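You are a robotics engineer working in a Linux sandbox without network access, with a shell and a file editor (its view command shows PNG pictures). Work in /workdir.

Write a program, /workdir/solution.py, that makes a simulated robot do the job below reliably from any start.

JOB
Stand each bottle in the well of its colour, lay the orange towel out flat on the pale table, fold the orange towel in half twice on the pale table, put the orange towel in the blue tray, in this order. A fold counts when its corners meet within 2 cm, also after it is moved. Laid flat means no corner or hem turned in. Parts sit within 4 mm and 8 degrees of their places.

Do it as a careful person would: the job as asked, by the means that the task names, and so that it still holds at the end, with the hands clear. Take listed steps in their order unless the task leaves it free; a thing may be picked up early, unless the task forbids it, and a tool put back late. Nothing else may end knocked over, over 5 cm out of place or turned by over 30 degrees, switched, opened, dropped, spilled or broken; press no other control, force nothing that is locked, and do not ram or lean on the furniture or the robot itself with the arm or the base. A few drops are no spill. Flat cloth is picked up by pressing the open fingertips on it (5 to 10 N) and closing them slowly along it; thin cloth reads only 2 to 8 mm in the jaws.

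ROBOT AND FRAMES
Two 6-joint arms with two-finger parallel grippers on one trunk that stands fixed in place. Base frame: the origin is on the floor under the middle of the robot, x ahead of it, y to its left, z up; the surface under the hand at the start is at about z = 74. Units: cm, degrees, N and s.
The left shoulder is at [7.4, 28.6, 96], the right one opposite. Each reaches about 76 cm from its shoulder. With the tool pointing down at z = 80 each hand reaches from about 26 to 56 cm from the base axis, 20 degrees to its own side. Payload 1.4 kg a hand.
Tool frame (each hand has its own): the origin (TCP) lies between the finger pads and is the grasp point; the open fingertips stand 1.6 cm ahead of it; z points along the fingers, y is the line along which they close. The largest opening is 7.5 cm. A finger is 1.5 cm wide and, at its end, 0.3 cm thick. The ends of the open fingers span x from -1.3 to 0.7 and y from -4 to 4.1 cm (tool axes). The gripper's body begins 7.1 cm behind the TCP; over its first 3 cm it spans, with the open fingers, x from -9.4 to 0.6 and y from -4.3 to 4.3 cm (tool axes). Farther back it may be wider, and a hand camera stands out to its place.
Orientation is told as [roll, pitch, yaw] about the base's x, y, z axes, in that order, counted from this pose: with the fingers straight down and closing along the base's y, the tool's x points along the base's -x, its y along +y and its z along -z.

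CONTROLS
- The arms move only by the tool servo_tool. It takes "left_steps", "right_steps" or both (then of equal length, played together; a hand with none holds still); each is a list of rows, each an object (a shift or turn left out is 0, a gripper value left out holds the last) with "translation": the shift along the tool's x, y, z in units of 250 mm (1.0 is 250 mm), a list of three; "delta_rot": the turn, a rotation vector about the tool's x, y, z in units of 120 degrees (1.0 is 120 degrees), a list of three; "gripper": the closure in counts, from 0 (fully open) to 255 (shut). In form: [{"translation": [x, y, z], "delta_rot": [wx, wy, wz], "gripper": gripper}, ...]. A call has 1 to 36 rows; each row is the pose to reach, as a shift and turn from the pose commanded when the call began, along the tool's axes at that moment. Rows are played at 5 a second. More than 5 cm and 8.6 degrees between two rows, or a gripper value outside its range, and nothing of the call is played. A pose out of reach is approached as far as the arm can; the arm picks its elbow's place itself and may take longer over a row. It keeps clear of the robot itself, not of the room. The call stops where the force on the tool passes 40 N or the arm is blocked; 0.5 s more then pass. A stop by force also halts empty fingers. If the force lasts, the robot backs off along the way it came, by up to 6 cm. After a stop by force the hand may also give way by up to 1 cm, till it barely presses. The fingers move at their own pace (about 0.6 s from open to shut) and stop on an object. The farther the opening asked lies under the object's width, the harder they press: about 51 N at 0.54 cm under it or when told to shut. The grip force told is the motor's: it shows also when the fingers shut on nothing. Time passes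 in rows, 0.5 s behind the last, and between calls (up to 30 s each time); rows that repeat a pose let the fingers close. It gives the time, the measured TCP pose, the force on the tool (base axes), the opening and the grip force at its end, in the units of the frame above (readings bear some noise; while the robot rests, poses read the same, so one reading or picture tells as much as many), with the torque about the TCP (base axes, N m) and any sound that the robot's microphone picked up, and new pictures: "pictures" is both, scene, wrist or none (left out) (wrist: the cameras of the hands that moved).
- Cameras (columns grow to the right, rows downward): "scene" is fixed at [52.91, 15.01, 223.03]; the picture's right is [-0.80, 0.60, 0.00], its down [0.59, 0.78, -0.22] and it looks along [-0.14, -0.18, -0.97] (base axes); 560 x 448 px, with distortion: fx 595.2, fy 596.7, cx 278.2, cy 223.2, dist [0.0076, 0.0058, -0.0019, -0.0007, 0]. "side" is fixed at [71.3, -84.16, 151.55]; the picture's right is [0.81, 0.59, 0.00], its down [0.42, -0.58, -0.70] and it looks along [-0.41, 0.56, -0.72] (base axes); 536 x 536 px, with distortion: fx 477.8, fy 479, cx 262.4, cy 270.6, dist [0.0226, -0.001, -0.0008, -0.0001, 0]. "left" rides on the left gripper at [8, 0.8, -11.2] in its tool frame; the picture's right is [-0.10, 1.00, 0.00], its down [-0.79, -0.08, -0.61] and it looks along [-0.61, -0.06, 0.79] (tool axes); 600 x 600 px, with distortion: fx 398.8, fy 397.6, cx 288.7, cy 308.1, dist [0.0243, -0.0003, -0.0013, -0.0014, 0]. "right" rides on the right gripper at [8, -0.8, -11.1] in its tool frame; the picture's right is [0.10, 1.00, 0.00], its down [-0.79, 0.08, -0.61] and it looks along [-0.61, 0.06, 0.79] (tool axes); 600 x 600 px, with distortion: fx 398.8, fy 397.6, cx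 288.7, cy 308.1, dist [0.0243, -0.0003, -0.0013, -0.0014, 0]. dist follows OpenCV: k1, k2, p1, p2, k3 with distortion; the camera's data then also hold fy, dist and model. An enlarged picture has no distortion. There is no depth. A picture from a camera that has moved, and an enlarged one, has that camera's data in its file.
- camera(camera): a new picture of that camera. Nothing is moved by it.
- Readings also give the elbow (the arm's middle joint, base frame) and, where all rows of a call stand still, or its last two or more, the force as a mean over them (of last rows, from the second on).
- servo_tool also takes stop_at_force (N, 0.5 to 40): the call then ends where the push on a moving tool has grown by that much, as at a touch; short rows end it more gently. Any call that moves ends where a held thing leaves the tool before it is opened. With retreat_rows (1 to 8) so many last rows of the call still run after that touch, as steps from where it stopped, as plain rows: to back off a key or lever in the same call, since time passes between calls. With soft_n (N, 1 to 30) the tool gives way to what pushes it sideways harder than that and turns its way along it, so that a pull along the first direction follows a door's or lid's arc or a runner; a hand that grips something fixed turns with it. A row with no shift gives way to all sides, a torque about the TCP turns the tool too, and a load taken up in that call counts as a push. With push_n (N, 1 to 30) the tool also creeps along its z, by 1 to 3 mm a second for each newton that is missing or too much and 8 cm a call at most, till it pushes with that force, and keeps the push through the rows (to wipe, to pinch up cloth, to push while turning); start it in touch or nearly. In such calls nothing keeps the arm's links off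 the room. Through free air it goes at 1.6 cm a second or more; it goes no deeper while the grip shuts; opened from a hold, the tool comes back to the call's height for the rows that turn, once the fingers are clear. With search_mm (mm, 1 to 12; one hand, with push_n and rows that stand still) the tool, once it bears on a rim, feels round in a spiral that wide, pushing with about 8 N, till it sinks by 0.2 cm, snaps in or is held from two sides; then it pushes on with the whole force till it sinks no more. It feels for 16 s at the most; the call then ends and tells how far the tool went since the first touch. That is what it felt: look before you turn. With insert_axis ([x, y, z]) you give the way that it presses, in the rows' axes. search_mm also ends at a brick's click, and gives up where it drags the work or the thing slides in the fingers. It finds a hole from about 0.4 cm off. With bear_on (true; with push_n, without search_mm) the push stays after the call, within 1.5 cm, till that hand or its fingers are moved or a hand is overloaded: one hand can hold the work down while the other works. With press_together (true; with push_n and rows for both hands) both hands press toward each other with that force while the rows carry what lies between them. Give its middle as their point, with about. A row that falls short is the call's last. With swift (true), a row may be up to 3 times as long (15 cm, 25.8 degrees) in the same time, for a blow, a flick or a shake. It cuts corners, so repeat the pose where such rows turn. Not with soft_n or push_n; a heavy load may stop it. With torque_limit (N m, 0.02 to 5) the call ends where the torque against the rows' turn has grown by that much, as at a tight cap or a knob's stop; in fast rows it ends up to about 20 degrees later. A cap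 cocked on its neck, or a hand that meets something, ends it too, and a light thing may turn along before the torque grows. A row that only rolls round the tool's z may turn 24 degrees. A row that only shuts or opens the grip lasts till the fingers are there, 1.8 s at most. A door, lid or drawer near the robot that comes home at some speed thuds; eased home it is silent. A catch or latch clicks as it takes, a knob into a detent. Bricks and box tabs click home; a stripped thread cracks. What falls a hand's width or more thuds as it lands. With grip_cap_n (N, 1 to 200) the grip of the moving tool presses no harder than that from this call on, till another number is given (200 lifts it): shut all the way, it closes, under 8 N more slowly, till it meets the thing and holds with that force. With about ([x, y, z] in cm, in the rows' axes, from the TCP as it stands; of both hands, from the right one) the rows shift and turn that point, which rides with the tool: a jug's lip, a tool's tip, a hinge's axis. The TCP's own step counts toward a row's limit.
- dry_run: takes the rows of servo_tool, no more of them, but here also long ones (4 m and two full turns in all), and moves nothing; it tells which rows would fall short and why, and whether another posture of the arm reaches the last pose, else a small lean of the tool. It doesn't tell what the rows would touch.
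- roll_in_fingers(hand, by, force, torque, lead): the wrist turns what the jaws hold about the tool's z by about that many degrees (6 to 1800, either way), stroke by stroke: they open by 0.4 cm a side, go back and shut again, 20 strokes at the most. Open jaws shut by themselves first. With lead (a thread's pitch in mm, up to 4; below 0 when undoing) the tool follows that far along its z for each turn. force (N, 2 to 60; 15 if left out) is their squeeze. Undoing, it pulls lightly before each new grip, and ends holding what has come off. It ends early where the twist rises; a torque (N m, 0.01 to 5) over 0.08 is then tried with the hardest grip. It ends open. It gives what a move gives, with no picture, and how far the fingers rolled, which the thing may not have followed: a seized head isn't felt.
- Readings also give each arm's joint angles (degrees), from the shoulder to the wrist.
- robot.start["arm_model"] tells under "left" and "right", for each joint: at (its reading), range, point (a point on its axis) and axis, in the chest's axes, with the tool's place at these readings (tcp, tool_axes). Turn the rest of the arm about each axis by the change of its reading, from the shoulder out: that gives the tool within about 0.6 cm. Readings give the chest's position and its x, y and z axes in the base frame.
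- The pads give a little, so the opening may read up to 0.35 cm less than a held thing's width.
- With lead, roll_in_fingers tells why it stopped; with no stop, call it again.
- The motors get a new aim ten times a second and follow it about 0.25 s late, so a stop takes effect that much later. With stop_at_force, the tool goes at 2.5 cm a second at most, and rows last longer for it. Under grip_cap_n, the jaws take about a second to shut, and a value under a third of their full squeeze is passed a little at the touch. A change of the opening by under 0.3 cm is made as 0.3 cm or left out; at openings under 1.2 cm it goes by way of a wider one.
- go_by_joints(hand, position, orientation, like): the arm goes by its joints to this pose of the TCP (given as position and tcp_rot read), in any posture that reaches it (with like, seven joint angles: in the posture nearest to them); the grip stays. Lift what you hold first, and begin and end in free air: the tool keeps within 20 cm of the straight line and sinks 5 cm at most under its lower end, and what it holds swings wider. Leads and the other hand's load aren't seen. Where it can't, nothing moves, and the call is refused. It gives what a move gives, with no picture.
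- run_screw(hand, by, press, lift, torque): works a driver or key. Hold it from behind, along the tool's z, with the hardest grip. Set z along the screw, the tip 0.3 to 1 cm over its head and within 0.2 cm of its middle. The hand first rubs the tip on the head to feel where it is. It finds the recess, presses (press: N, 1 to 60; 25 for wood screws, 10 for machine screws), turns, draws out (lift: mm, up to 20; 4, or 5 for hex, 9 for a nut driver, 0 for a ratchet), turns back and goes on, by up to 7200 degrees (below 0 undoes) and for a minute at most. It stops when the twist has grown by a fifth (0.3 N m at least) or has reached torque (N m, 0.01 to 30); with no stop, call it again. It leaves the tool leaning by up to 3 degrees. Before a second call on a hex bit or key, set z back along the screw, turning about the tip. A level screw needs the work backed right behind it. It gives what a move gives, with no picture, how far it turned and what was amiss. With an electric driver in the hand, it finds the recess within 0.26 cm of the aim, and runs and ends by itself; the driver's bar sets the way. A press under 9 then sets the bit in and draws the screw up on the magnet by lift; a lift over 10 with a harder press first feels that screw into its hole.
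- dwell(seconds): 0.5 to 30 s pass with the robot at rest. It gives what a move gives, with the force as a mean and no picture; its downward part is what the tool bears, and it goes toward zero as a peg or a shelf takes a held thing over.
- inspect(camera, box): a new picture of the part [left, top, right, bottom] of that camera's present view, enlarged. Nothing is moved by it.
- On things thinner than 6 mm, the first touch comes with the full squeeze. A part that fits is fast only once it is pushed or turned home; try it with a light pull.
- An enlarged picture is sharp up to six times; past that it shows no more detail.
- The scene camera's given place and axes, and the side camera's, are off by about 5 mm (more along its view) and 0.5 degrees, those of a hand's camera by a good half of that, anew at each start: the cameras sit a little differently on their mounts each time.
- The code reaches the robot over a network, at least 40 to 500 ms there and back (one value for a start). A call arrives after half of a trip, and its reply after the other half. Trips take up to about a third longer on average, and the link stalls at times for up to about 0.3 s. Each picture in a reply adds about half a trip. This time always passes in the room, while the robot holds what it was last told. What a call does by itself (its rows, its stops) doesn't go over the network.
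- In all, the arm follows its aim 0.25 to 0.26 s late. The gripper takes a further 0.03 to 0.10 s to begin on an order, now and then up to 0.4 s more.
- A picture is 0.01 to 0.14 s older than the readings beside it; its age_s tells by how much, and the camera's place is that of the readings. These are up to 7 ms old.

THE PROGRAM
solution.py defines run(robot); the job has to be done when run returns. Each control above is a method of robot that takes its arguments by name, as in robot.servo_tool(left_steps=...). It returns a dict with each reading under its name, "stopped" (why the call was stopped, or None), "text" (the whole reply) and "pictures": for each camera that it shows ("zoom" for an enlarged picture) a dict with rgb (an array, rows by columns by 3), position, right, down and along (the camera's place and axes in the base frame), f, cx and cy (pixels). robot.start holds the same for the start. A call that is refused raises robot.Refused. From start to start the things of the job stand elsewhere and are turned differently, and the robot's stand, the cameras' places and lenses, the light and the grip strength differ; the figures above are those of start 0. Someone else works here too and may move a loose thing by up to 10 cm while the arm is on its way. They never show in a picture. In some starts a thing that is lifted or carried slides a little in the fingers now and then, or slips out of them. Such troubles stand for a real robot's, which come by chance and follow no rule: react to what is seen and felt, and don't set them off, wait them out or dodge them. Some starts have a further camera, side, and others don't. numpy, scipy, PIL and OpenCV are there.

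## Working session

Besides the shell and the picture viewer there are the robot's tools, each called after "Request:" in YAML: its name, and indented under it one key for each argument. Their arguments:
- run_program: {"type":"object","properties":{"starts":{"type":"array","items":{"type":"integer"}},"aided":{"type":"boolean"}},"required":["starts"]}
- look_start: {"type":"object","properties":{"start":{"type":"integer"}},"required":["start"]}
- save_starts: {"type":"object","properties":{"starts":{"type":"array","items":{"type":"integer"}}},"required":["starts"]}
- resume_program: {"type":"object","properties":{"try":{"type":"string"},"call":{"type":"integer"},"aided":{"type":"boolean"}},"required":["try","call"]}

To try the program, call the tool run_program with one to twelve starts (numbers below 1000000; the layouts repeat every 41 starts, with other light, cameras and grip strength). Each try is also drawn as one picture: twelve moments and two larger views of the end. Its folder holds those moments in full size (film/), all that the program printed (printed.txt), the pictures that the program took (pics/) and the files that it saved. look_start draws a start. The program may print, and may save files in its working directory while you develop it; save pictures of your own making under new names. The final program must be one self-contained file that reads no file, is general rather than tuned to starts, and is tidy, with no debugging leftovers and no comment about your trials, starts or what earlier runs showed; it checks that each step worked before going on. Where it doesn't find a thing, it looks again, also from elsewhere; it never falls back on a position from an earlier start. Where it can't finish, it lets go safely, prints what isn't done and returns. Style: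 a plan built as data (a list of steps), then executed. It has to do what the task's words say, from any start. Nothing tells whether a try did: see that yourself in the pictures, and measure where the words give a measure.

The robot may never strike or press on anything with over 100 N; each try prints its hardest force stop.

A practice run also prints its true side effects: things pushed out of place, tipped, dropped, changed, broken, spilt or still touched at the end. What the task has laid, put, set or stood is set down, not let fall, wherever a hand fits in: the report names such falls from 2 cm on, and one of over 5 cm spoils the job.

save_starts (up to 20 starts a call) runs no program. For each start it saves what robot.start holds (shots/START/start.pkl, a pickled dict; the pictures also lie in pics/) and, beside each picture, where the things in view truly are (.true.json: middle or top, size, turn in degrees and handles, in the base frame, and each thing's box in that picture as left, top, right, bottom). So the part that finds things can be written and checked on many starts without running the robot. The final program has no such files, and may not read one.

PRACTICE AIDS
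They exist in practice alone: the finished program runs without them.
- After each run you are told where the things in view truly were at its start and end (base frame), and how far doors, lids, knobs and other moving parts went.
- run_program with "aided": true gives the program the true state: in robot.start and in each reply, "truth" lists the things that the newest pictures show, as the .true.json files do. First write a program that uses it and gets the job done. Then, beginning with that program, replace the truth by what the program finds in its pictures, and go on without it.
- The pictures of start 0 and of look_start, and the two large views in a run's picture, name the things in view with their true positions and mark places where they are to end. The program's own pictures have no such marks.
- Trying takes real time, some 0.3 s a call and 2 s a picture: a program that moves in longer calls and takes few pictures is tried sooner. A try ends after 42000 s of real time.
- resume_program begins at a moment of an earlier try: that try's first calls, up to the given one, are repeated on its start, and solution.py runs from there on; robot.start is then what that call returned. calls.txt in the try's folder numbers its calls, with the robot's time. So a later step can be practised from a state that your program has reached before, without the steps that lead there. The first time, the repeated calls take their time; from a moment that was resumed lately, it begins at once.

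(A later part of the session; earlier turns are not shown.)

```bash
cd /workdir && cat src/p7_cloth.py src/p9_job.py src/dbg.py
```

```text
# ---------------------------------------------------------------- handling cloth

EMPTY_JAWS = 0.12
SPLAY = 36.0
TILTS = combinations(*[range(-105, 106, 15)] * 3).T
TILTS = TILTS[norm(TILTS) <= 106]

# One finger pins the cloth at the anchor. The other starts outside it, lower by the tilt, and
# sweeps along the bearing inward.
Pinch = namedtuple("Pinch", "anchor inward opening tilt")


def best_pair(poses, costs):
    """The least cost for one or both hands, and the pose or row of poses that each takes for it."""
    if len(poses) == 1:
        (hand, total), = costs.items()
        return total.min(), {hand: chosen(poses[hand], total.argmin())}
    few = {hand: np.argsort(costs[hand])[:90] for hand in HANDS}
    (left, radii), (right, _) = (arm_balls(hand, chosen(poses[hand], few[hand]), HAND_ROOM)
                                 for hand in HANDS)
    gap = norm(left[:, None, ..., :7, None, :] - right[..., None, :7, :]) - radii[:7, None] - radii[:7]
    total = (costs["left"][few["left"], None] + costs["right"][few["right"]]
             + tightness(gap.reshape(*gap.shape[:2], -1).min(-1)))
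    picks = np.unravel_index(total.argmin(), total.shape)
    return total.min(), {hand: chosen(poses[hand], few[hand][k]) for hand, k in zip(HANDS, picks)}


def to_inner_finger(pinch, R):
    return R[..., 1] * np.sign(R[..., 1] @ heading(pinch.inward))[..., None]


def plan_pinches(rig, pinches, obstacles, freedom, then=None):
    """The cost and the hands' poses for their pinches.

    freedom tells how far the jaws may turn, and then gives each hand a motion that is to follow.
    """
    off, flip, lean = combinations(freedom * np.arange(-2, 3) / 1.5, (90, -90), range(-36, 43, 6))
    poses, costs = {}, {}
    for hand, pinch in pinches.items():
        R = attitude(pinch.inward + flip + off, lean, -np.sign(flip) * pinch.tilt)
        tips = pinch.anchor - pinch.opening / 2 * to_inner_finger(pinch, R)
        # A leaning finger stands on one corner of its end.
        tips += 0.5 * R[..., 0] * np.clip(3 * R[:, 2:, 0], -1, 1)
        poses[hand] = low = tip_pose(tips, R)
        other = rig.arms[opposite(hand)].aim if len(pinches) == 1 else None
        costs[hand] = (off / freedom) ** 2 + (lean / 25) ** 2 + sum(
            awkwardness(rig, hand, shifted(low, z * UP), obstacles, pinch.opening, other) / 2
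            for z in (0, 7, TRAVEL_Z - pinch.anchor[2]))
        if then:
            later = awkwardness(rig, hand, joined(then[hand], low), obstacles)
            change = np.hypot(np.subtract.outer(off + flip, off + flip), np.subtract.outer(lean, lean))
            costs[hand] += np.minimum((later + (change / 20) ** 2).min(1), 30)
    return best_pair(poses, costs)


def hover(rig, poses, obstacles, opening):
    """Bring open hands a little over their poses, from above."""
    approach(rig, {hand: aloft(pose) for hand, pose in poses.items()}, obstacles, opening=opening)
    rig.travel({hand: [shifted(pose, z * UP) for z in (7, 5)] for hand, pose in poses.items()})


def pinch_cloth(rig, pinches, poses):
    """From above: press the open fingertips on the cloth, close them along it and lift it.

    Gives the point of the cloth that each hand pinned.
    """
    rig.travel({hand: [shifted(pose, z * UP) for z in (2.5, 1, 0)] for hand, pose in poses.items()},
               loaded=True)
    for hand, pinch in pinches.items():
        pose, inner = poses[hand], to_inner_finger(pinch, poses[hand].R)
        widths = np.r_[[pinch.opening] * 4, np.arange(pinch.opening, 1.2, -0.5), 0]
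        # Rows in which the hand stands still would each wait for the fingers.
        way = [shifted(pose, inner * [1, 1, -1] * (pinch.opening - width) / 2
                       + 0.12 * (1 - k % 2) * pose.R[:, 0]) for k, width in enumerate(widths)]
        press = {"push_n": 6, "insert_axis": (-UP @ pose.R).tolist()}
        if rig.move({hand: way}, opening=widths, **press):
            rig.set_jaws([hand], 0.0, **press)
    pinned = {hand: rig.arms[hand].tip for hand in poses}
    rig.travel({hand: [Pose(rig.arms[hand].pose.p + 3.5 * UP, pose.R)]
                for hand, pose in poses.items()}, speed=8)
    check_hold(rig, poses)
    return pinned


def holding(rig):
    return [hand for hand, arm in rig.arms.items() if EMPTY_JAWS < arm.opening < 3]


def check_hold(rig, hands):
    for hand in hands:
        if hand not in holding(rig):
            raise Trouble(f"the {hand} hand holds no cloth")


def carry(rig, stations, obstacles, **options):
    """Lead held cloth through stations.

    A station is ({hand: the fingertip's place with the tool's axes}, how far these may turn).
    """
    poses = {hand: arm.aim for hand, arm in rig.arms.items()}
    ways = {hand: [] for hand in stations[0][0]}
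    for tips, freedom in stations:
        between = unit(tips["left"].p - tips["right"].p) if len(tips) > 1 else np.zeros(3)
        turned = (norm(TILTS) ** 2 - 0.5 * (TILTS @ between) ** 2) / freedom ** 2
        choices, costs = {}, {}
        for hand, tip in tips.items():
            choices[hand] = tip_pose(tip.p, turn_by(TILTS) @ tip.R)
            motion = norm(inverse(hand, choices[hand]) - inverse(hand, poses[hand]))
            other = None if len(tips) > 1 else poses[opposite(hand)]
            costs[hand] = (turned + (motion / 120) ** 2
                           + awkwardness(rig, hand, choices[hand], obstacles, other=other))
        cost, best = best_pair(choices, costs)
        dbg("  carry", [(h[0], tips[h].p, turn_vector(best[h].R @ tips[h].R.T).round()) for h in tips], cost)  #dbg
        if np.isinf(cost):
            raise Trouble("the cloth cannot be carried there")
        poses.update(best)
        for hand in tips:
            ways[hand].append(best[hand])
    stopped = rig.move(ways, loaded=len(ways) > 1, **options)
    if stopped and (stopped == OUT_OF_REACH or "stop_at_force" not in options):
        raise Trouble(stopped)
    check_hold(rig, ways)


def station(yaws, line, ahead, height, span, splay, freedom):
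    """Both hands over a line on the table; splay turns their jaws toward the corners' diagonals."""
    return {hand: Pose(placed(line, [ahead, side * span / 2, height]),
                       line.R @ attitude(yaws[hand] + side * splay))
            for hand, side in HANDS.items()}, freedom


def let_go(rig, outward, obstacles, width=5.5, stroke=2.5):
    """Open the jaws with the inner fingers at rest, and leave each the way that its hem points."""
    widths, ways = np.arange(1.5, width + 0.1), {}
    for hand, way in outward.items():
        aim = rig.arms[hand].aim
        drift = aim.R[:, 1] * np.sign(aim.R[:, 1] @ way)
        ways[hand] = [shifted(aim, at_height(drift, abs(drift[2])) * w / 2) for w in widths - 0.5]
    rig.move(ways, opening=widths, loaded=True)
    for hand, way in outward.items():
        ways[hand] = max(([shifted(rig.arms[hand].aim, share * (stroke + rise / 4) * way + rise * UP)
                           for rise in (0.3, 2, 4)] for share in (1, 0.5, 0)),
                         key=lambda leg: min(clearance(hand, stacked(leg), obstacles, width).min(), 0.3))
    rig.move(ways, speed=7)
    raise_hands(rig, obstacles, outward)


# ---------------------------------------------------------------- the job

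# act makes one attempt and looks at its outcome, done judges that outcome, recover makes ready for
# another attempt after a mishap, and needs is the step whose outcome this one builds on.
Step = namedtuple("Step", "name act done recover attempts needs")


def recover_bottles(rig, room):
    if not holds_bottle(rig, room):
        room.held = None
        rig.set_jaws(HANDS, 3.9, grip_cap_n=200)
    survey_bench(rig, room)
    if room.held:
        park_bottle(rig, room)


def recover_towel(rig, room):
    """Lay down whatever cloth the hands still hold, and look at it afresh."""
    hands = holding(rig)
    if hands:
        lane, arms = plan_lane(room.obstacles())[1], rig.arms
        tips = np.array([arms[hand].tip for hand in hands])
        for hand in set(HANDS) - set(hands):
            rig.set_jaws([hand], 5.0)
            raise_hands(rig, room.obstacles(), [hand])
        drop = tips[:, 2].max() - TABLE_Z - 3.5
        with contextlib.suppress(Trouble):
            if drop > 10 and len(hands) == 1:
                make_way(rig, opposite(hands[0]), room.obstacles())
            way = placed(lane, [10, 0, 0]) - tips.mean(0) if drop > 10 else 0
            carry(rig, [({hand: Pose(at_height(tip + way * along, tip[2] - drop * down), arms[hand].aim.R)
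                          for hand, tip in zip(hands, tips)}, 40) for along, down in ((0.7, 0.3), (1, 1))],
                  room.obstacles(but=["tray"]), speed=12)
    rig.set_jaws(HANDS, 5.0)
    survey_towel(rig, room)


def bottle_steps(room):
    return [Step(f"stand the {colour} bottle in its well", partial(seat_bottle, colour=colour),
                 partial(Room.seated, colour=colour), recover_bottles, 6, None)
            for colour in bottle_order(room)]


def towel_steps():
    steps = [Step("make room for the towel", make_room, lambda room: spare_room(room) > 3.6,
                  recover_towel, 2, None)]
    needs = None
    for name, act, done, attempts in [
            ("lay the towel out flat", flatten_towel, lies_flat, 4),
            ("fold the towel in half", partial(fold_towel, layers=1), is_halved, 2),
            ("turn the halved towel", turn_towel, is_turned, 2),
            ("fold the towel in half again", partial(fold_towel, layers=2), is_quartered, 2),
            ("put the towel in the tray", put_in_tray, is_stowed, 2)]:
        needs = Step(name, act, done, recover_towel, attempts, needs)
        steps.append(needs)
    return steps + [Step("put the tray back", lambda rig, room: push_tray(rig, room, -room.tray_shift),
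                         lambda room: abs(room.tray_shift) < 2, recover_towel, 3, None)]


def carry_out(rig, room, step, tries):
    """Attempt a step until it is done, making good the steps that it builds on if need be."""
    while not step.done(room):
        if tries[step.name] >= step.attempts or step.needs and not carry_out(rig, room, step.needs, tries):
            return False
        tries[step.name] += 1
        dbg("STEP", step.name, tries[step.name])  #dbg
        for action in (step.act, step.recover, step.recover, step.recover):
            try:
                action(rig, room)
                break
            except Trouble as trouble:
                print(f"{step.name}: {trouble}")
                dbg("TROUBLE", trouble)  #dbg
    return True


# ---- development only
import pickle, traceback, sys, time
np.set_printoptions(precision=2, suppress=True, linewidth=220)
_LOG = open('log.txt', 'w', buffering=1)
_S = dict(n=0, t=0, truth={}, views=0, last=None)
def _f(x): return round(float(x), 2) if isinstance(x, (float, np.floating)) else x
def dbg(*a): print('[%d %.0fs]' % (_S['n'], _S['t']), *map(_f, a), file=_LOG)
def dbg_move(rig, hand, goal, reply, options):
    arm = rig.arms[hand]
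    dbg('   mv', hand[0], 'tip', arm.tip, 'err', arm.read.p - goal.p, norm(turn_vector(goal.R.T @ arm.read.R)), 'F', arm.force, 'w', arm.opening, options or '', reply['stopped'] or '',
        [l for l in reply['text'].split('\n') if not l.startswith(('left_', 'right_', 'chest', 'time', 'left joints', 'right joints', 'stopped in'))] or '')
def dbg_view(rig, view, name):
    _S['views'] += 1
    view.id = _S['n']
    with open('views.pkl', 'ab') as f:
        pickle.dump(dict(n=_S['n'], name=name, jpg=cv2.imencode('.jpg', view.rgb, [1, 97, cv2.IMWRITE_JPEG_SAMPLING_FACTOR, cv2.IMWRITE_JPEG_SAMPLING_FACTOR_444])[1], K=view.K, pose=tuple(view.pose), balance=view.balance, truth=dict(_S['truth']),
                         tools={h: tuple(a.pose) for h, a in rig.arms.items()}, openings={h: a.opening for h, a in rig.arms.items()}), f)
def dbg_img(name, rgb): cv2.imwrite('d%03d_%s.jpg' % (_S['n'], name), np.ascontiguousarray(rgb[..., ::-1]))
def truth(name): return _S['truth'].get(name)
def _take_truth(reply):
    for t in reply.get('truth') or []: _S['truth'][t['name']] = t
_call = Rig.call
def _logged(self, control, **k):
    _S['n'] += 1
    reply = _call(self, control, **k)
    _S['t'] = reply.get('time', _S['t']); _S['last'] = reply
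    _take_truth(reply)
    return reply
Rig.call = _logged
def save_cal(rig):
    pickle.dump(dict(errors={h: a.errors for h, a in rig.arms.items()}, scene=tuple(rig.scene.pose), balance=rig.balance), open('cal.pkl', 'wb'))
def dbg_bottle(view, mask, pose, room):
    im = view.rgb.copy(); im[morph(mask, cv2.MORPH_GRADIENT, 1) & mask] = (0, 255, 255)
    cv2.polylines(im, [cv2.convexHull(np.round(view.pixel(placed(pose, BOTTLE))).astype(np.int32))], True, (255, 0, 255), 1)
    for w in WELLS: cv2.polylines(im, [np.round(np.clip(view.pixel(placed(room.holder.pose, w + circle(2.125))), -9000, 9000)).astype(np.int32)], True, (0, 0, 0), 1)
    dbg_img('b', im)

def _true_towel():
    t = truth('orange towel')
    if not t: return ''
    c = np.array(t['own_corners'])
    return ('TRUE', c.ravel(), 'top', t['top_z'], 'open', t['lies_open'], 'gaps03,12,01,23', np.array([norm((c[a] - c[b])[:2]) for a, b in ((0, 3), (1, 2), (0, 1), (2, 3))]))
def dbg_towel(room):
    s = fit_sheet(room.towel)
    dbg('TOWEL area', area_within(room.towel.points), 'at', s.pose.p[:2], bearing(s.pose.R[:, 0]), 'sides', s.sides, 'ragged', s.ragged, 'flaws', [round(c.flaw, 1).item() for c in find_corners(room.towel)])
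    dbg('     ', *_true_towel())
PICS = False
def dbg_side(rig, r=24):
    if not PICS or _S.get('side') is False: return
    try:
        if 'side' not in _S: _S['side'] = rig.call('camera', camera='side')['pictures']['side']
        p = np.mean([rig.arms[h].tip for h in holding(rig) or HANDS], axis=0); p[2] = (p[2] + 74) / 2
        v = View.of(_S['side']); px = v.pixel(p + circle(r)); c = px.mean(0); s = max(np.ptp(px, axis=0).max() / 2, 45)
        c = np.clip(c, s, np.array(v.rgb.shape[1::-1]) - s)
        dbg_img('side', rig.call('inspect', camera='side', box=[int(c[0] - s), int(c[1] - s), int(c[0] + s), int(c[1] + s)])['pictures']['zoom']['rgb'])
        dbg('     ', *_true_towel())
    except Trouble: _S['side'] = False
def dbg_hold(rig, side=False):
    if not PICS: return
    for h in holding(rig): rig.hand_view(h)
    if side: dbg_side(rig, 18)
    else: dbg('     ', *_true_towel())
```

```bash
cd /workdir && cat dev/s.py; python3 dev/s.py 039_start7,039_start10 8 230 26 115; ls runs/039_start7 runs/039_start7/pics | head -80
```

```text
#!/usr/bin/env python3
# s.py run cols size first last [names]: views and side pictures in order; full scene views skipped
import sys,glob,os;sys.path.insert(0,'/workdir/dev');os.chdir('/tmp')
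from v import *
import sol
def items(run,a,b,names=()):
    I=[]
    for v in views(run):
        if not a<=v.n<=b or (names and v.name not in names): continue
        if v.name=='scene':
            c=v.point(np.array(v.rgb.shape[1::-1])/2,74);r=sol.norm(c-v.pose.p)*v.rgb.shape[0]/v.K[0,0]/2
            if r>42 and 'full' not in names: continue
            I.append((v.n,v.from_above(v.rgb,sol.Grid.around(c,r,r/250),74.6)[::-1,::-1],'top'))
        else: I.append((v.n,v.rgb[30:480,75:525],v.name[0]))
    for f in glob.glob(f'/workdir/runs/{run}/d*_side.jpg'):
        n=int(os.path.basename(f)[1:].split('_')[0])
        if a<=n<=b and (not names or 'side' in names): I.append((n,cv2.imread(f)[...,::-1],'side'))
    return sorted(I,key=lambda i:i[0])
if __name__=='__main__':
    a=sys.argv;I=[(r.split('start')[1]+':%d%s'%(n,k[0]),im) for r in a[1].split(',') for n,im,k in items(r,int(a[4]),int(a[5]),a[6:])]
    montage([i[1] for i in I],int(a[2]),'/workdir/viz/a.jpg',[i[0] for i in I],int(a[3]));print(len(I))
50
runs/039_start7:
cal.pkl
calls.txt
d037_side.jpg
d039_side.jpg
d059_side.jpg
d061_side.jpg
d080_side.jpg
d082_side.jpg
d103_side.jpg
d105_side.jpg
film
film.png
log.txt
pics
printed.txt
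solution.py
views.pkl

runs/039_start7/pics:
000_left.json
000_left.png
000_right.json
000_right.png
000_scene.json
000_scene.png
000_side.json
000_side.png
003_zoom.json
003_zoom.png
004_zoom.json
004_zoom.png
005_zoom.json
005_zoom.png
007_zoom.json
007_zoom.png
009_left.json
009_left.png
010_right.json
010_right.png
013_left.json
013_left.png
014_right.json
014_right.png
016_left.json
016_left.png
017_right.json
017_right.png
020_left.json
020_left.png
021_right.json
021_right.png
024_left.json
024_left.png
025_right.json
025_right.png
028_scene.json
028_scene.png
029_zoom.json
029_zoom.png
030_scene.json
030_scene.png
031_zoom.json
031_zoom.png
045_side.json
045_side.png
046_zoom.json
046_zoom.png
049_zoom.json
049_zoom.png
058_scene.json
058_scene.png
059_zoom.json
059_zoom.png
063_left.json
063_left.png
064_right.json
064_right.png
070_left.json
070_left.png
```

View /workdir/viz/a.jpg

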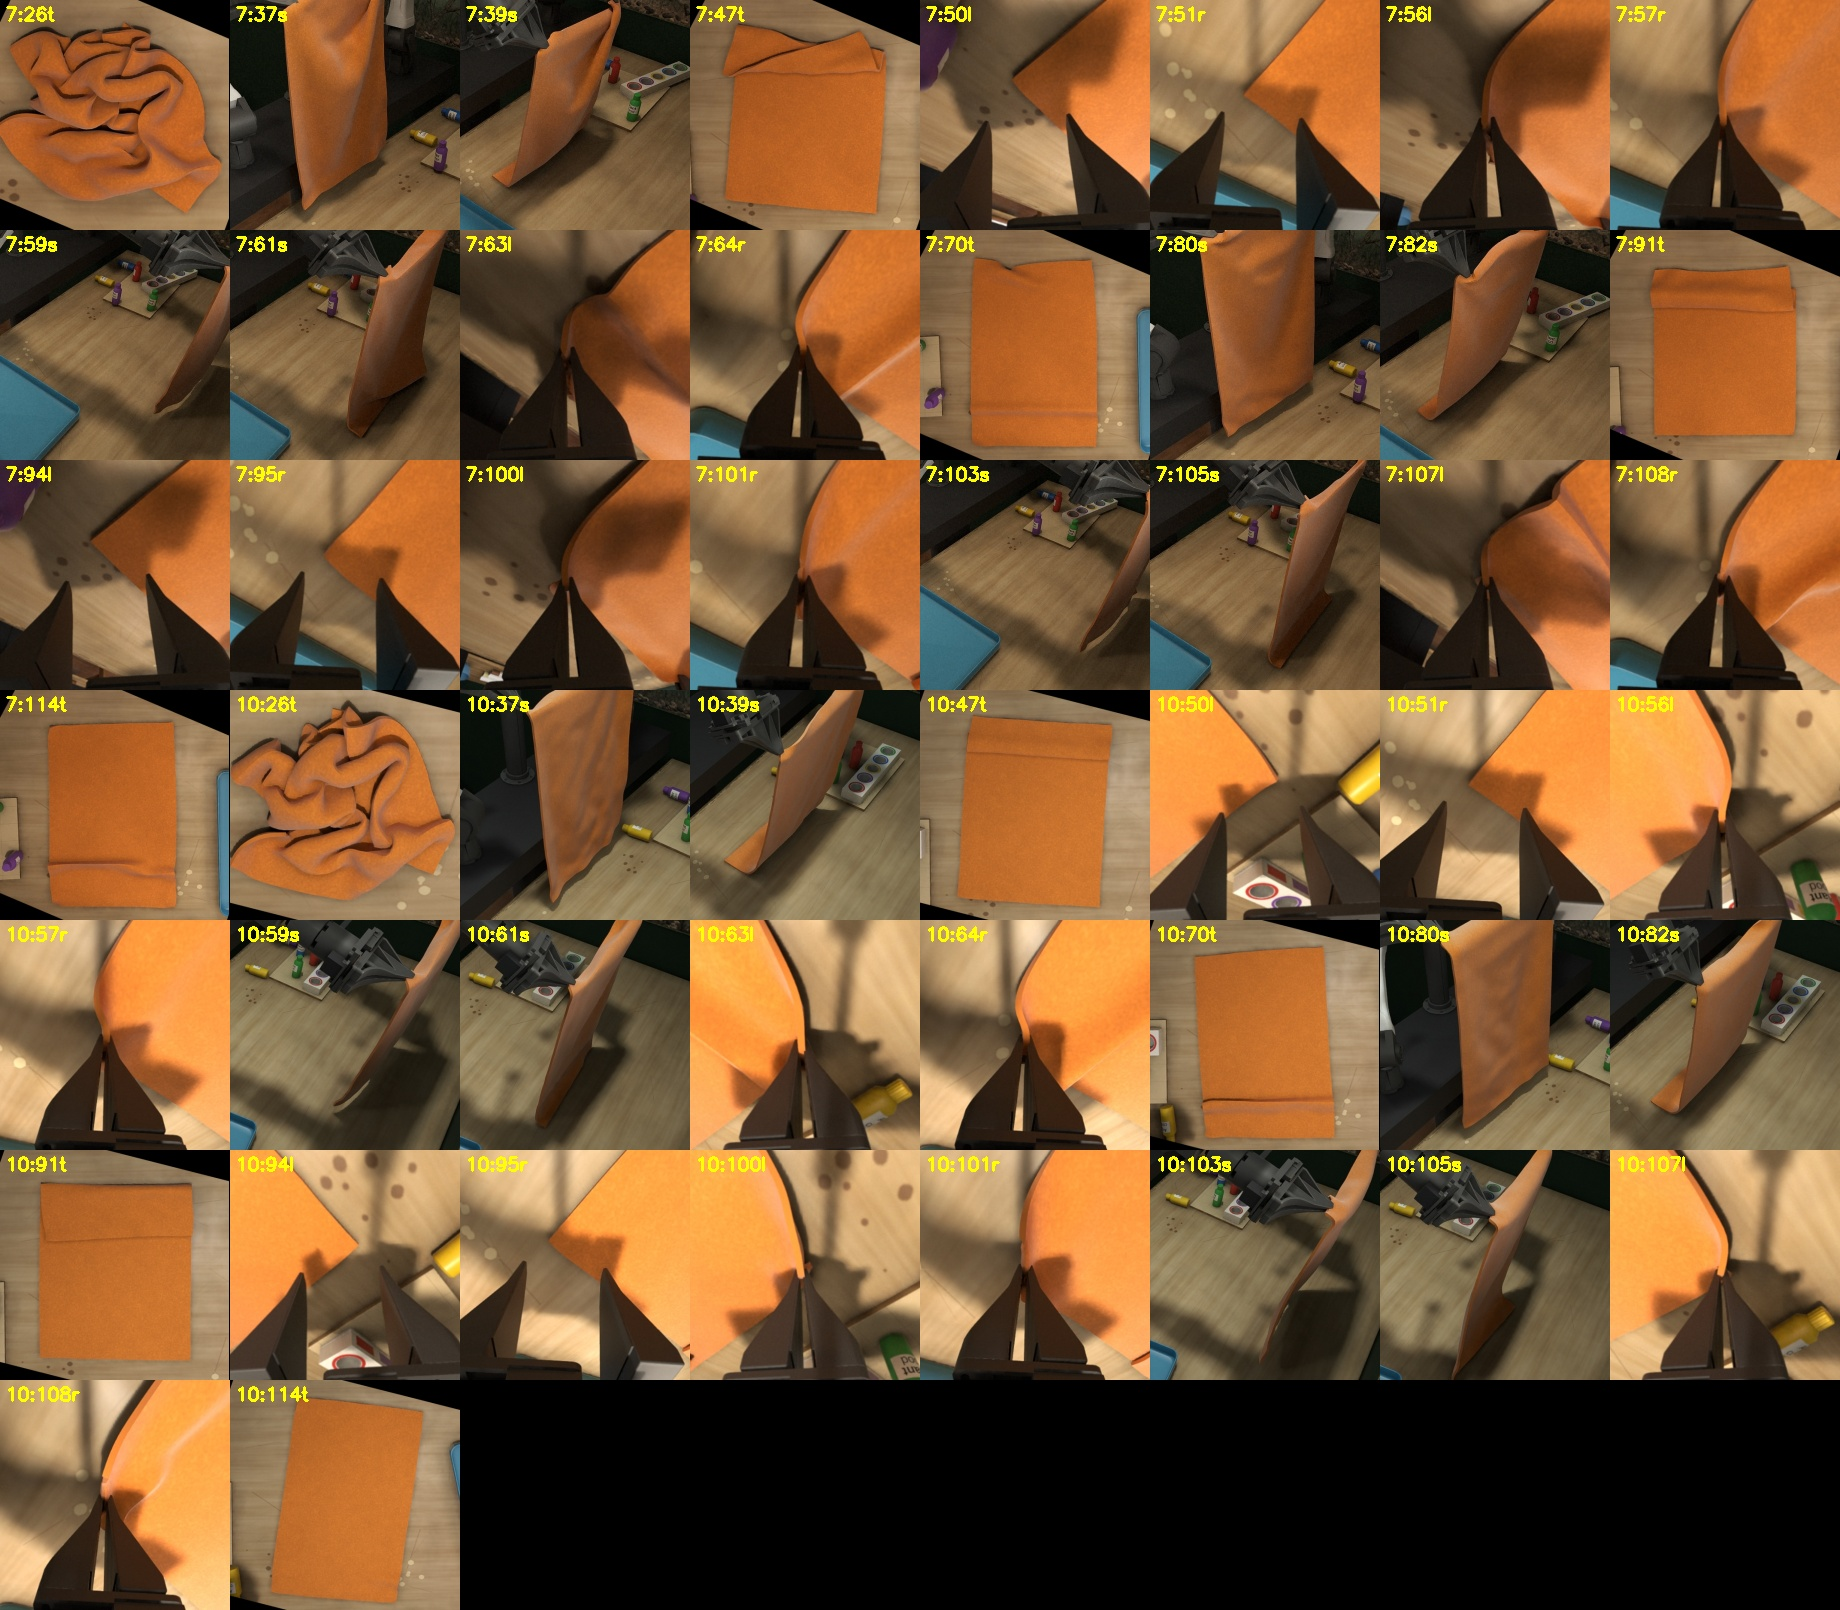

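```bash
cd /workdir && awk -F'[][ ]' '$2>=98 && $2<=114' runs/039_start7/log.txt | cut -c1-260; echo; awk -F'[][ ]' '$2>=147 && $2<=153' runs/039_start10/log.txt | cut -c1-420
```

```text
[98 188s]    mv r tip [ 37.53 -23.76  74.38] err [-0.78  0.01 -0.2 ] 1.27 F [-3.3 -1.4  5.9] w 0.54 {'push_n': 6, 'insert_axis': [0.0, 0.0, 0.9999999999999999]}  
[99 190s]    mv l tip [37.83 -0.27 77.28] err [ 0.25 -0.26 -0.44] 0.48 F [ 0.1 -0.9 -0.3] w 0.26   
[99 190s]    mv r tip [ 38.22 -23.66  77.44] err [ 0.64  0.12 -0.44] 0.19 F [ 1.1  0.4 -2.4] w 0.53   
[101 190s]       TRUE [ 68.8 -25.1  74.3  68.2   3.1  75.1  36.9   0.6  77.1  37.4 -23.8  78.1] top 78.5 open 0.73 gaps03,12,01,23 [31.43 31.4  28.21 24.41]
[101 190s]   carry [('l', array([38.69,  0.99, 83.  ]), array([0., 0., 0.])), ('r', array([ 38.86, -24.91,  83.  ]), array([0., 0., 0.]))] 0.04
[101 190s]   carry [('l', array([ 42.69,   1.01, 102.  ]), array([-15., -15.,   0.])), ('r', array([ 42.86, -24.88, 102.  ]), array([  0., -15.,   0.]))] 0.44
[101 190s]   carry [('l', array([ 49.  ,   0.45, 121.  ]), array([-15., -60.,   0.])), ('r', array([ 49.  , -25.45, 121.  ]), array([  0., -45.,   0.]))] 1.04
[101 190s]   carry [('l', array([ 73.5 ,   0.45, 119.5 ]), array([-30., -90., -15.])), ('r', array([ 73.5 , -25.45, 119.5 ]), array([  0., -75.,   0.]))] 2.99
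[102 197s]    mv l tip [ 73.42  -0.21 118.67] err [-0.08 -0.62 -0.79] 2.11 F [ 2.7 -2.6  1.9] w 0.25   
[102 197s]    mv r tip [ 73.15 -25.11 119.59] err [-0.35  0.31  0.11] 1.01 F [ 3.9 -0.1  2.2] w 0.5   
[103 197s]       TRUE [ 71.1 -27.4  77.6  73.8   1.6  77.4  72.6   0.  118.6  71.5 -24.5 119.6] top 119.8 open 0.08 gaps03,12,01,23 [ 2.93  2.   29.13 24.52]
[103 197s]   carry [('l', array([ 70.5 ,   0.45, 118.3 ]), array([ -0., -90., -15.])), ('r', array([ 70.5 , -25.45, 118.3 ]), array([  0., -75.,   0.]))] 2.1
[103 197s]   carry [('l', array([ 62.5 ,   0.45, 114.  ]), array([-15., -60., -15.])), ('r', array([ 62.5 , -25.45, 114.  ]), array([  0., -60.,   0.]))] 1.33
[104 200s]    mv l tip [ 62.69  -0.1  113.98] err [ 0.21 -0.52 -0.04] 0.91 F [-3.   0.8 -3. ] w 0.25   
[104 200s]    mv r tip [ 62.46 -25.11 114.05] err [-0.04  0.32  0.05] 0.86 F [1.8 1.5 1.7] w 0.5   
[105 200s]       TRUE [ 66.  -26.2  74.3  65.1   3.   75.1  61.8   0.3 113.7  60.8 -24.6 114.4] top 114.8 open 0.14 gaps03,12,01,23 [ 5.44  4.26 29.21 24.92]
[105 200s]   carry [('l', array([ 51.  ,   0.45, 101.  ]), array([-15., -30.,  -0.])), ('r', array([ 51.  , -25.45, 101.  ]), array([  0., -30.,  -0.]))] 0.68
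[105 200s]   carry [('l', array([41.  ,  0.45, 90.  ]), array([-15.,   0.,  -0.])), ('r', array([ 41.  , -25.45,  90.  ]), array([0., 0., 0.]))] 0.32
[105 200s]   carry [('l', array([32.5 ,  0.45, 81.  ]), array([0., 0., 0.])), ('r', array([ 32.5 , -25.45,  81.  ]), array([0., 0., 0.]))] 0.2
[105 200s]   carry [('l', array([26.  ,  0.45, 75.6 ]), array([-0., 15., -0.])), ('r', array([ 26.  , -25.45,  75.6 ]), array([0., 0., 0.]))] 0.57
[106 206s]    mv l tip [26.46 -0.27 75.66] err [ 0.43 -0.67  0.03] 1.8 F [ 0.8 -2.1  0.3] w 0.25   
[106 206s]    mv r tip [ 26.19 -25.13  75.66] err [0.17 0.3  0.05] 0.83 F [0.8 0.3 0. ] w 0.5   
[108 206s]       TRUE [ 65.8 -26.1  74.3  64.4   2.8  75.8  25.6   0.5  75.2  25.3 -25.3  76.4] top 77.2 open 0.93 gaps03,12,01,23 [40.51 38.87 28.93 25.8 ]
[109 209s]    mv l tip [24.15  1.99 76.2 ] err [0.08 0.09 0.08] 0.69 F [ 1.7 -2.  -1.5] w 5.5   
[109 209s]    mv r tip [ 24.1  -27.09  75.61] err [ 0.09 -0.16  0.  ] 0.39 F [ 0.8 -0.5  0.1] w 5.51   
[110 210s]    mv l tip [24.15  2.   76.2 ] err [ 1.47 -0.92 -3.93] 0.59 F [ 1.7 -1.1 -0.3] w 5.5   ["left hand out of reach, approached as far as the arm can: row 1 (row 1: the arm would meet the robot's body; short by 0.6 cm and 0.0 degrees)"]
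[110 210s]    mv r tip [ 23.06 -27.79  75.77] err [ 1.73  1.15 -3.83] 0.49 F [ 1.5  0.3 -0.7] w 5.51   ["left hand out of reach, approached as far as the arm can: row 1 (row 1: the arm would meet the robot's body; short by 0.6 cm and 0.0 degrees)"]
[111 211s]    mv l tip [23.88  2.1  87.84] err [-0.27  0.1  -0.16] 0.21 F [-1.   1.1 -2.2] w 5.5   
[111 211s]    mv r tip [ 22.91 -27.61  87.93] err [-0.15  0.16 -0.07] 0.39 F [ 0.  -0.4 -1.6] w 5.51   
[112 215s]    mv l tip [19.09  7.33 98.06] err [ 0.08 -0.13  0.02] 0.28 F [ 0.7 -1.5  0.9] w 5.5   
[112 215s]    mv r tip [ 22.83 -49.95  98.08] err [ 0.11 -0.02  0.05] 0.38 F [-0.9  1.7 -0.7] w 5.51   
[113 215s] tray 0.08 [ 39.   -49.02  74.  ] 1.23
[114 215s] TOWEL area 1273.75 at [ 44.91 -12.3 ] 0.5 sides [28.55 43.11 28.84 41.1 ] ragged 1.12 flaws [1.1, 0.3, 1.3, 4.3]
[114 215s]       TRUE [ 65.8 -26.1  74.3  64.4   2.8  75.8  23.3   2.   74.3  22.8 -26.8  74.9] top 76.2 open 0.94 gaps03,12,01,23 [43.01 41.11 28.93 28.8 ]

[147 266s] TOWEL area 671.33 at [ 38.37 -11.98] 2.39 sides [22.12 29.15 21.88 29.85] ragged 0.58 flaws [0.1, 0.6, 0.2, 0.2]
[147 266s]       TRUE [ 23.7 -24.   74.5  53.2 -22.7  74.3  53.  -22.3  75.8  24.5 -23.8  75.2] top 75.8 open 0.51 gaps03,12,01,23 [ 0.82  0.45 29.53 28.54]
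[147 266s] STEP fold the towel in half again 1
[147 266s] take edge 5.55 {'left': (np.float64(-123.0), array([-0.23, -0.55, -0.8 ])), 'right': (np.float64(125.0), array([-0.08,  0.32, -0.94]))}
[148 272s]    mv l tip [23.81 -3.28 89.52] err [-0.31  0.05  0.25] 0.26 F [ 0.1 -1.   1.3] w 6.0   
[148 272s]    mv r tip [ 24.98 -21.79  89.46] err [ 0.01 -0.03  0.44] 0.36 F [-0.4  0.   0.4] w 5.97   
[149 274s]    mv l tip [23.83 -3.38 80.48] err [-0.29 -0.05  0.33] 0.32 F [0.  0.3 0.9] w 6.0   
[149 274s]    mv r tip [ 25.11 -21.64  80.5 ] err [0.14 0.11 0.52] 0.36 F [-0.9  0.9  1.8] w 5.97   
[152 276s]    mv l tip [23.92 -3.35 76.44] err [-0.2  -0.03  1.3 ] 0.22 F [-1.1  0.1  1.7] w 6.0   ["right hand out of reach, approached as far as the arm can: row 2 (row 2: the arm would meet the robot's body; short by 1.8 cm and 0.0 degrees)"]
[152 276s]    mv r tip [ 24.98 -21.65  77.67] err [0.05 0.13 2.71] 0.25 F [-0.2 -0.5  1.4] w 5.97   ["right hand out of reach, approached as far as the arm can: row 2 (row 2: the arm would meet the robot's body; short by 1.8 cm and 0.0 degrees)"]
[152 276s] TROUBLE out of reach
[153 277s]    mv l tip [23.85 -3.44 76.47] err [-0.07 -0.1   0.03] 0.15 F [0.5 1.2 0.3] w 5.02   
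[153 277s]    mv r tip [ 24.99 -21.66  77.67] err [ 0.   -0.01 -0.  ] 0.02 F [-0.9 -0.9 -0.4] w 4.96   
```

```bash
cd /workdir && python3 dev/s.py 039_start14,039_start19,039_start23,039_start25 9 210 26 115 scene side
```

```text
49
```

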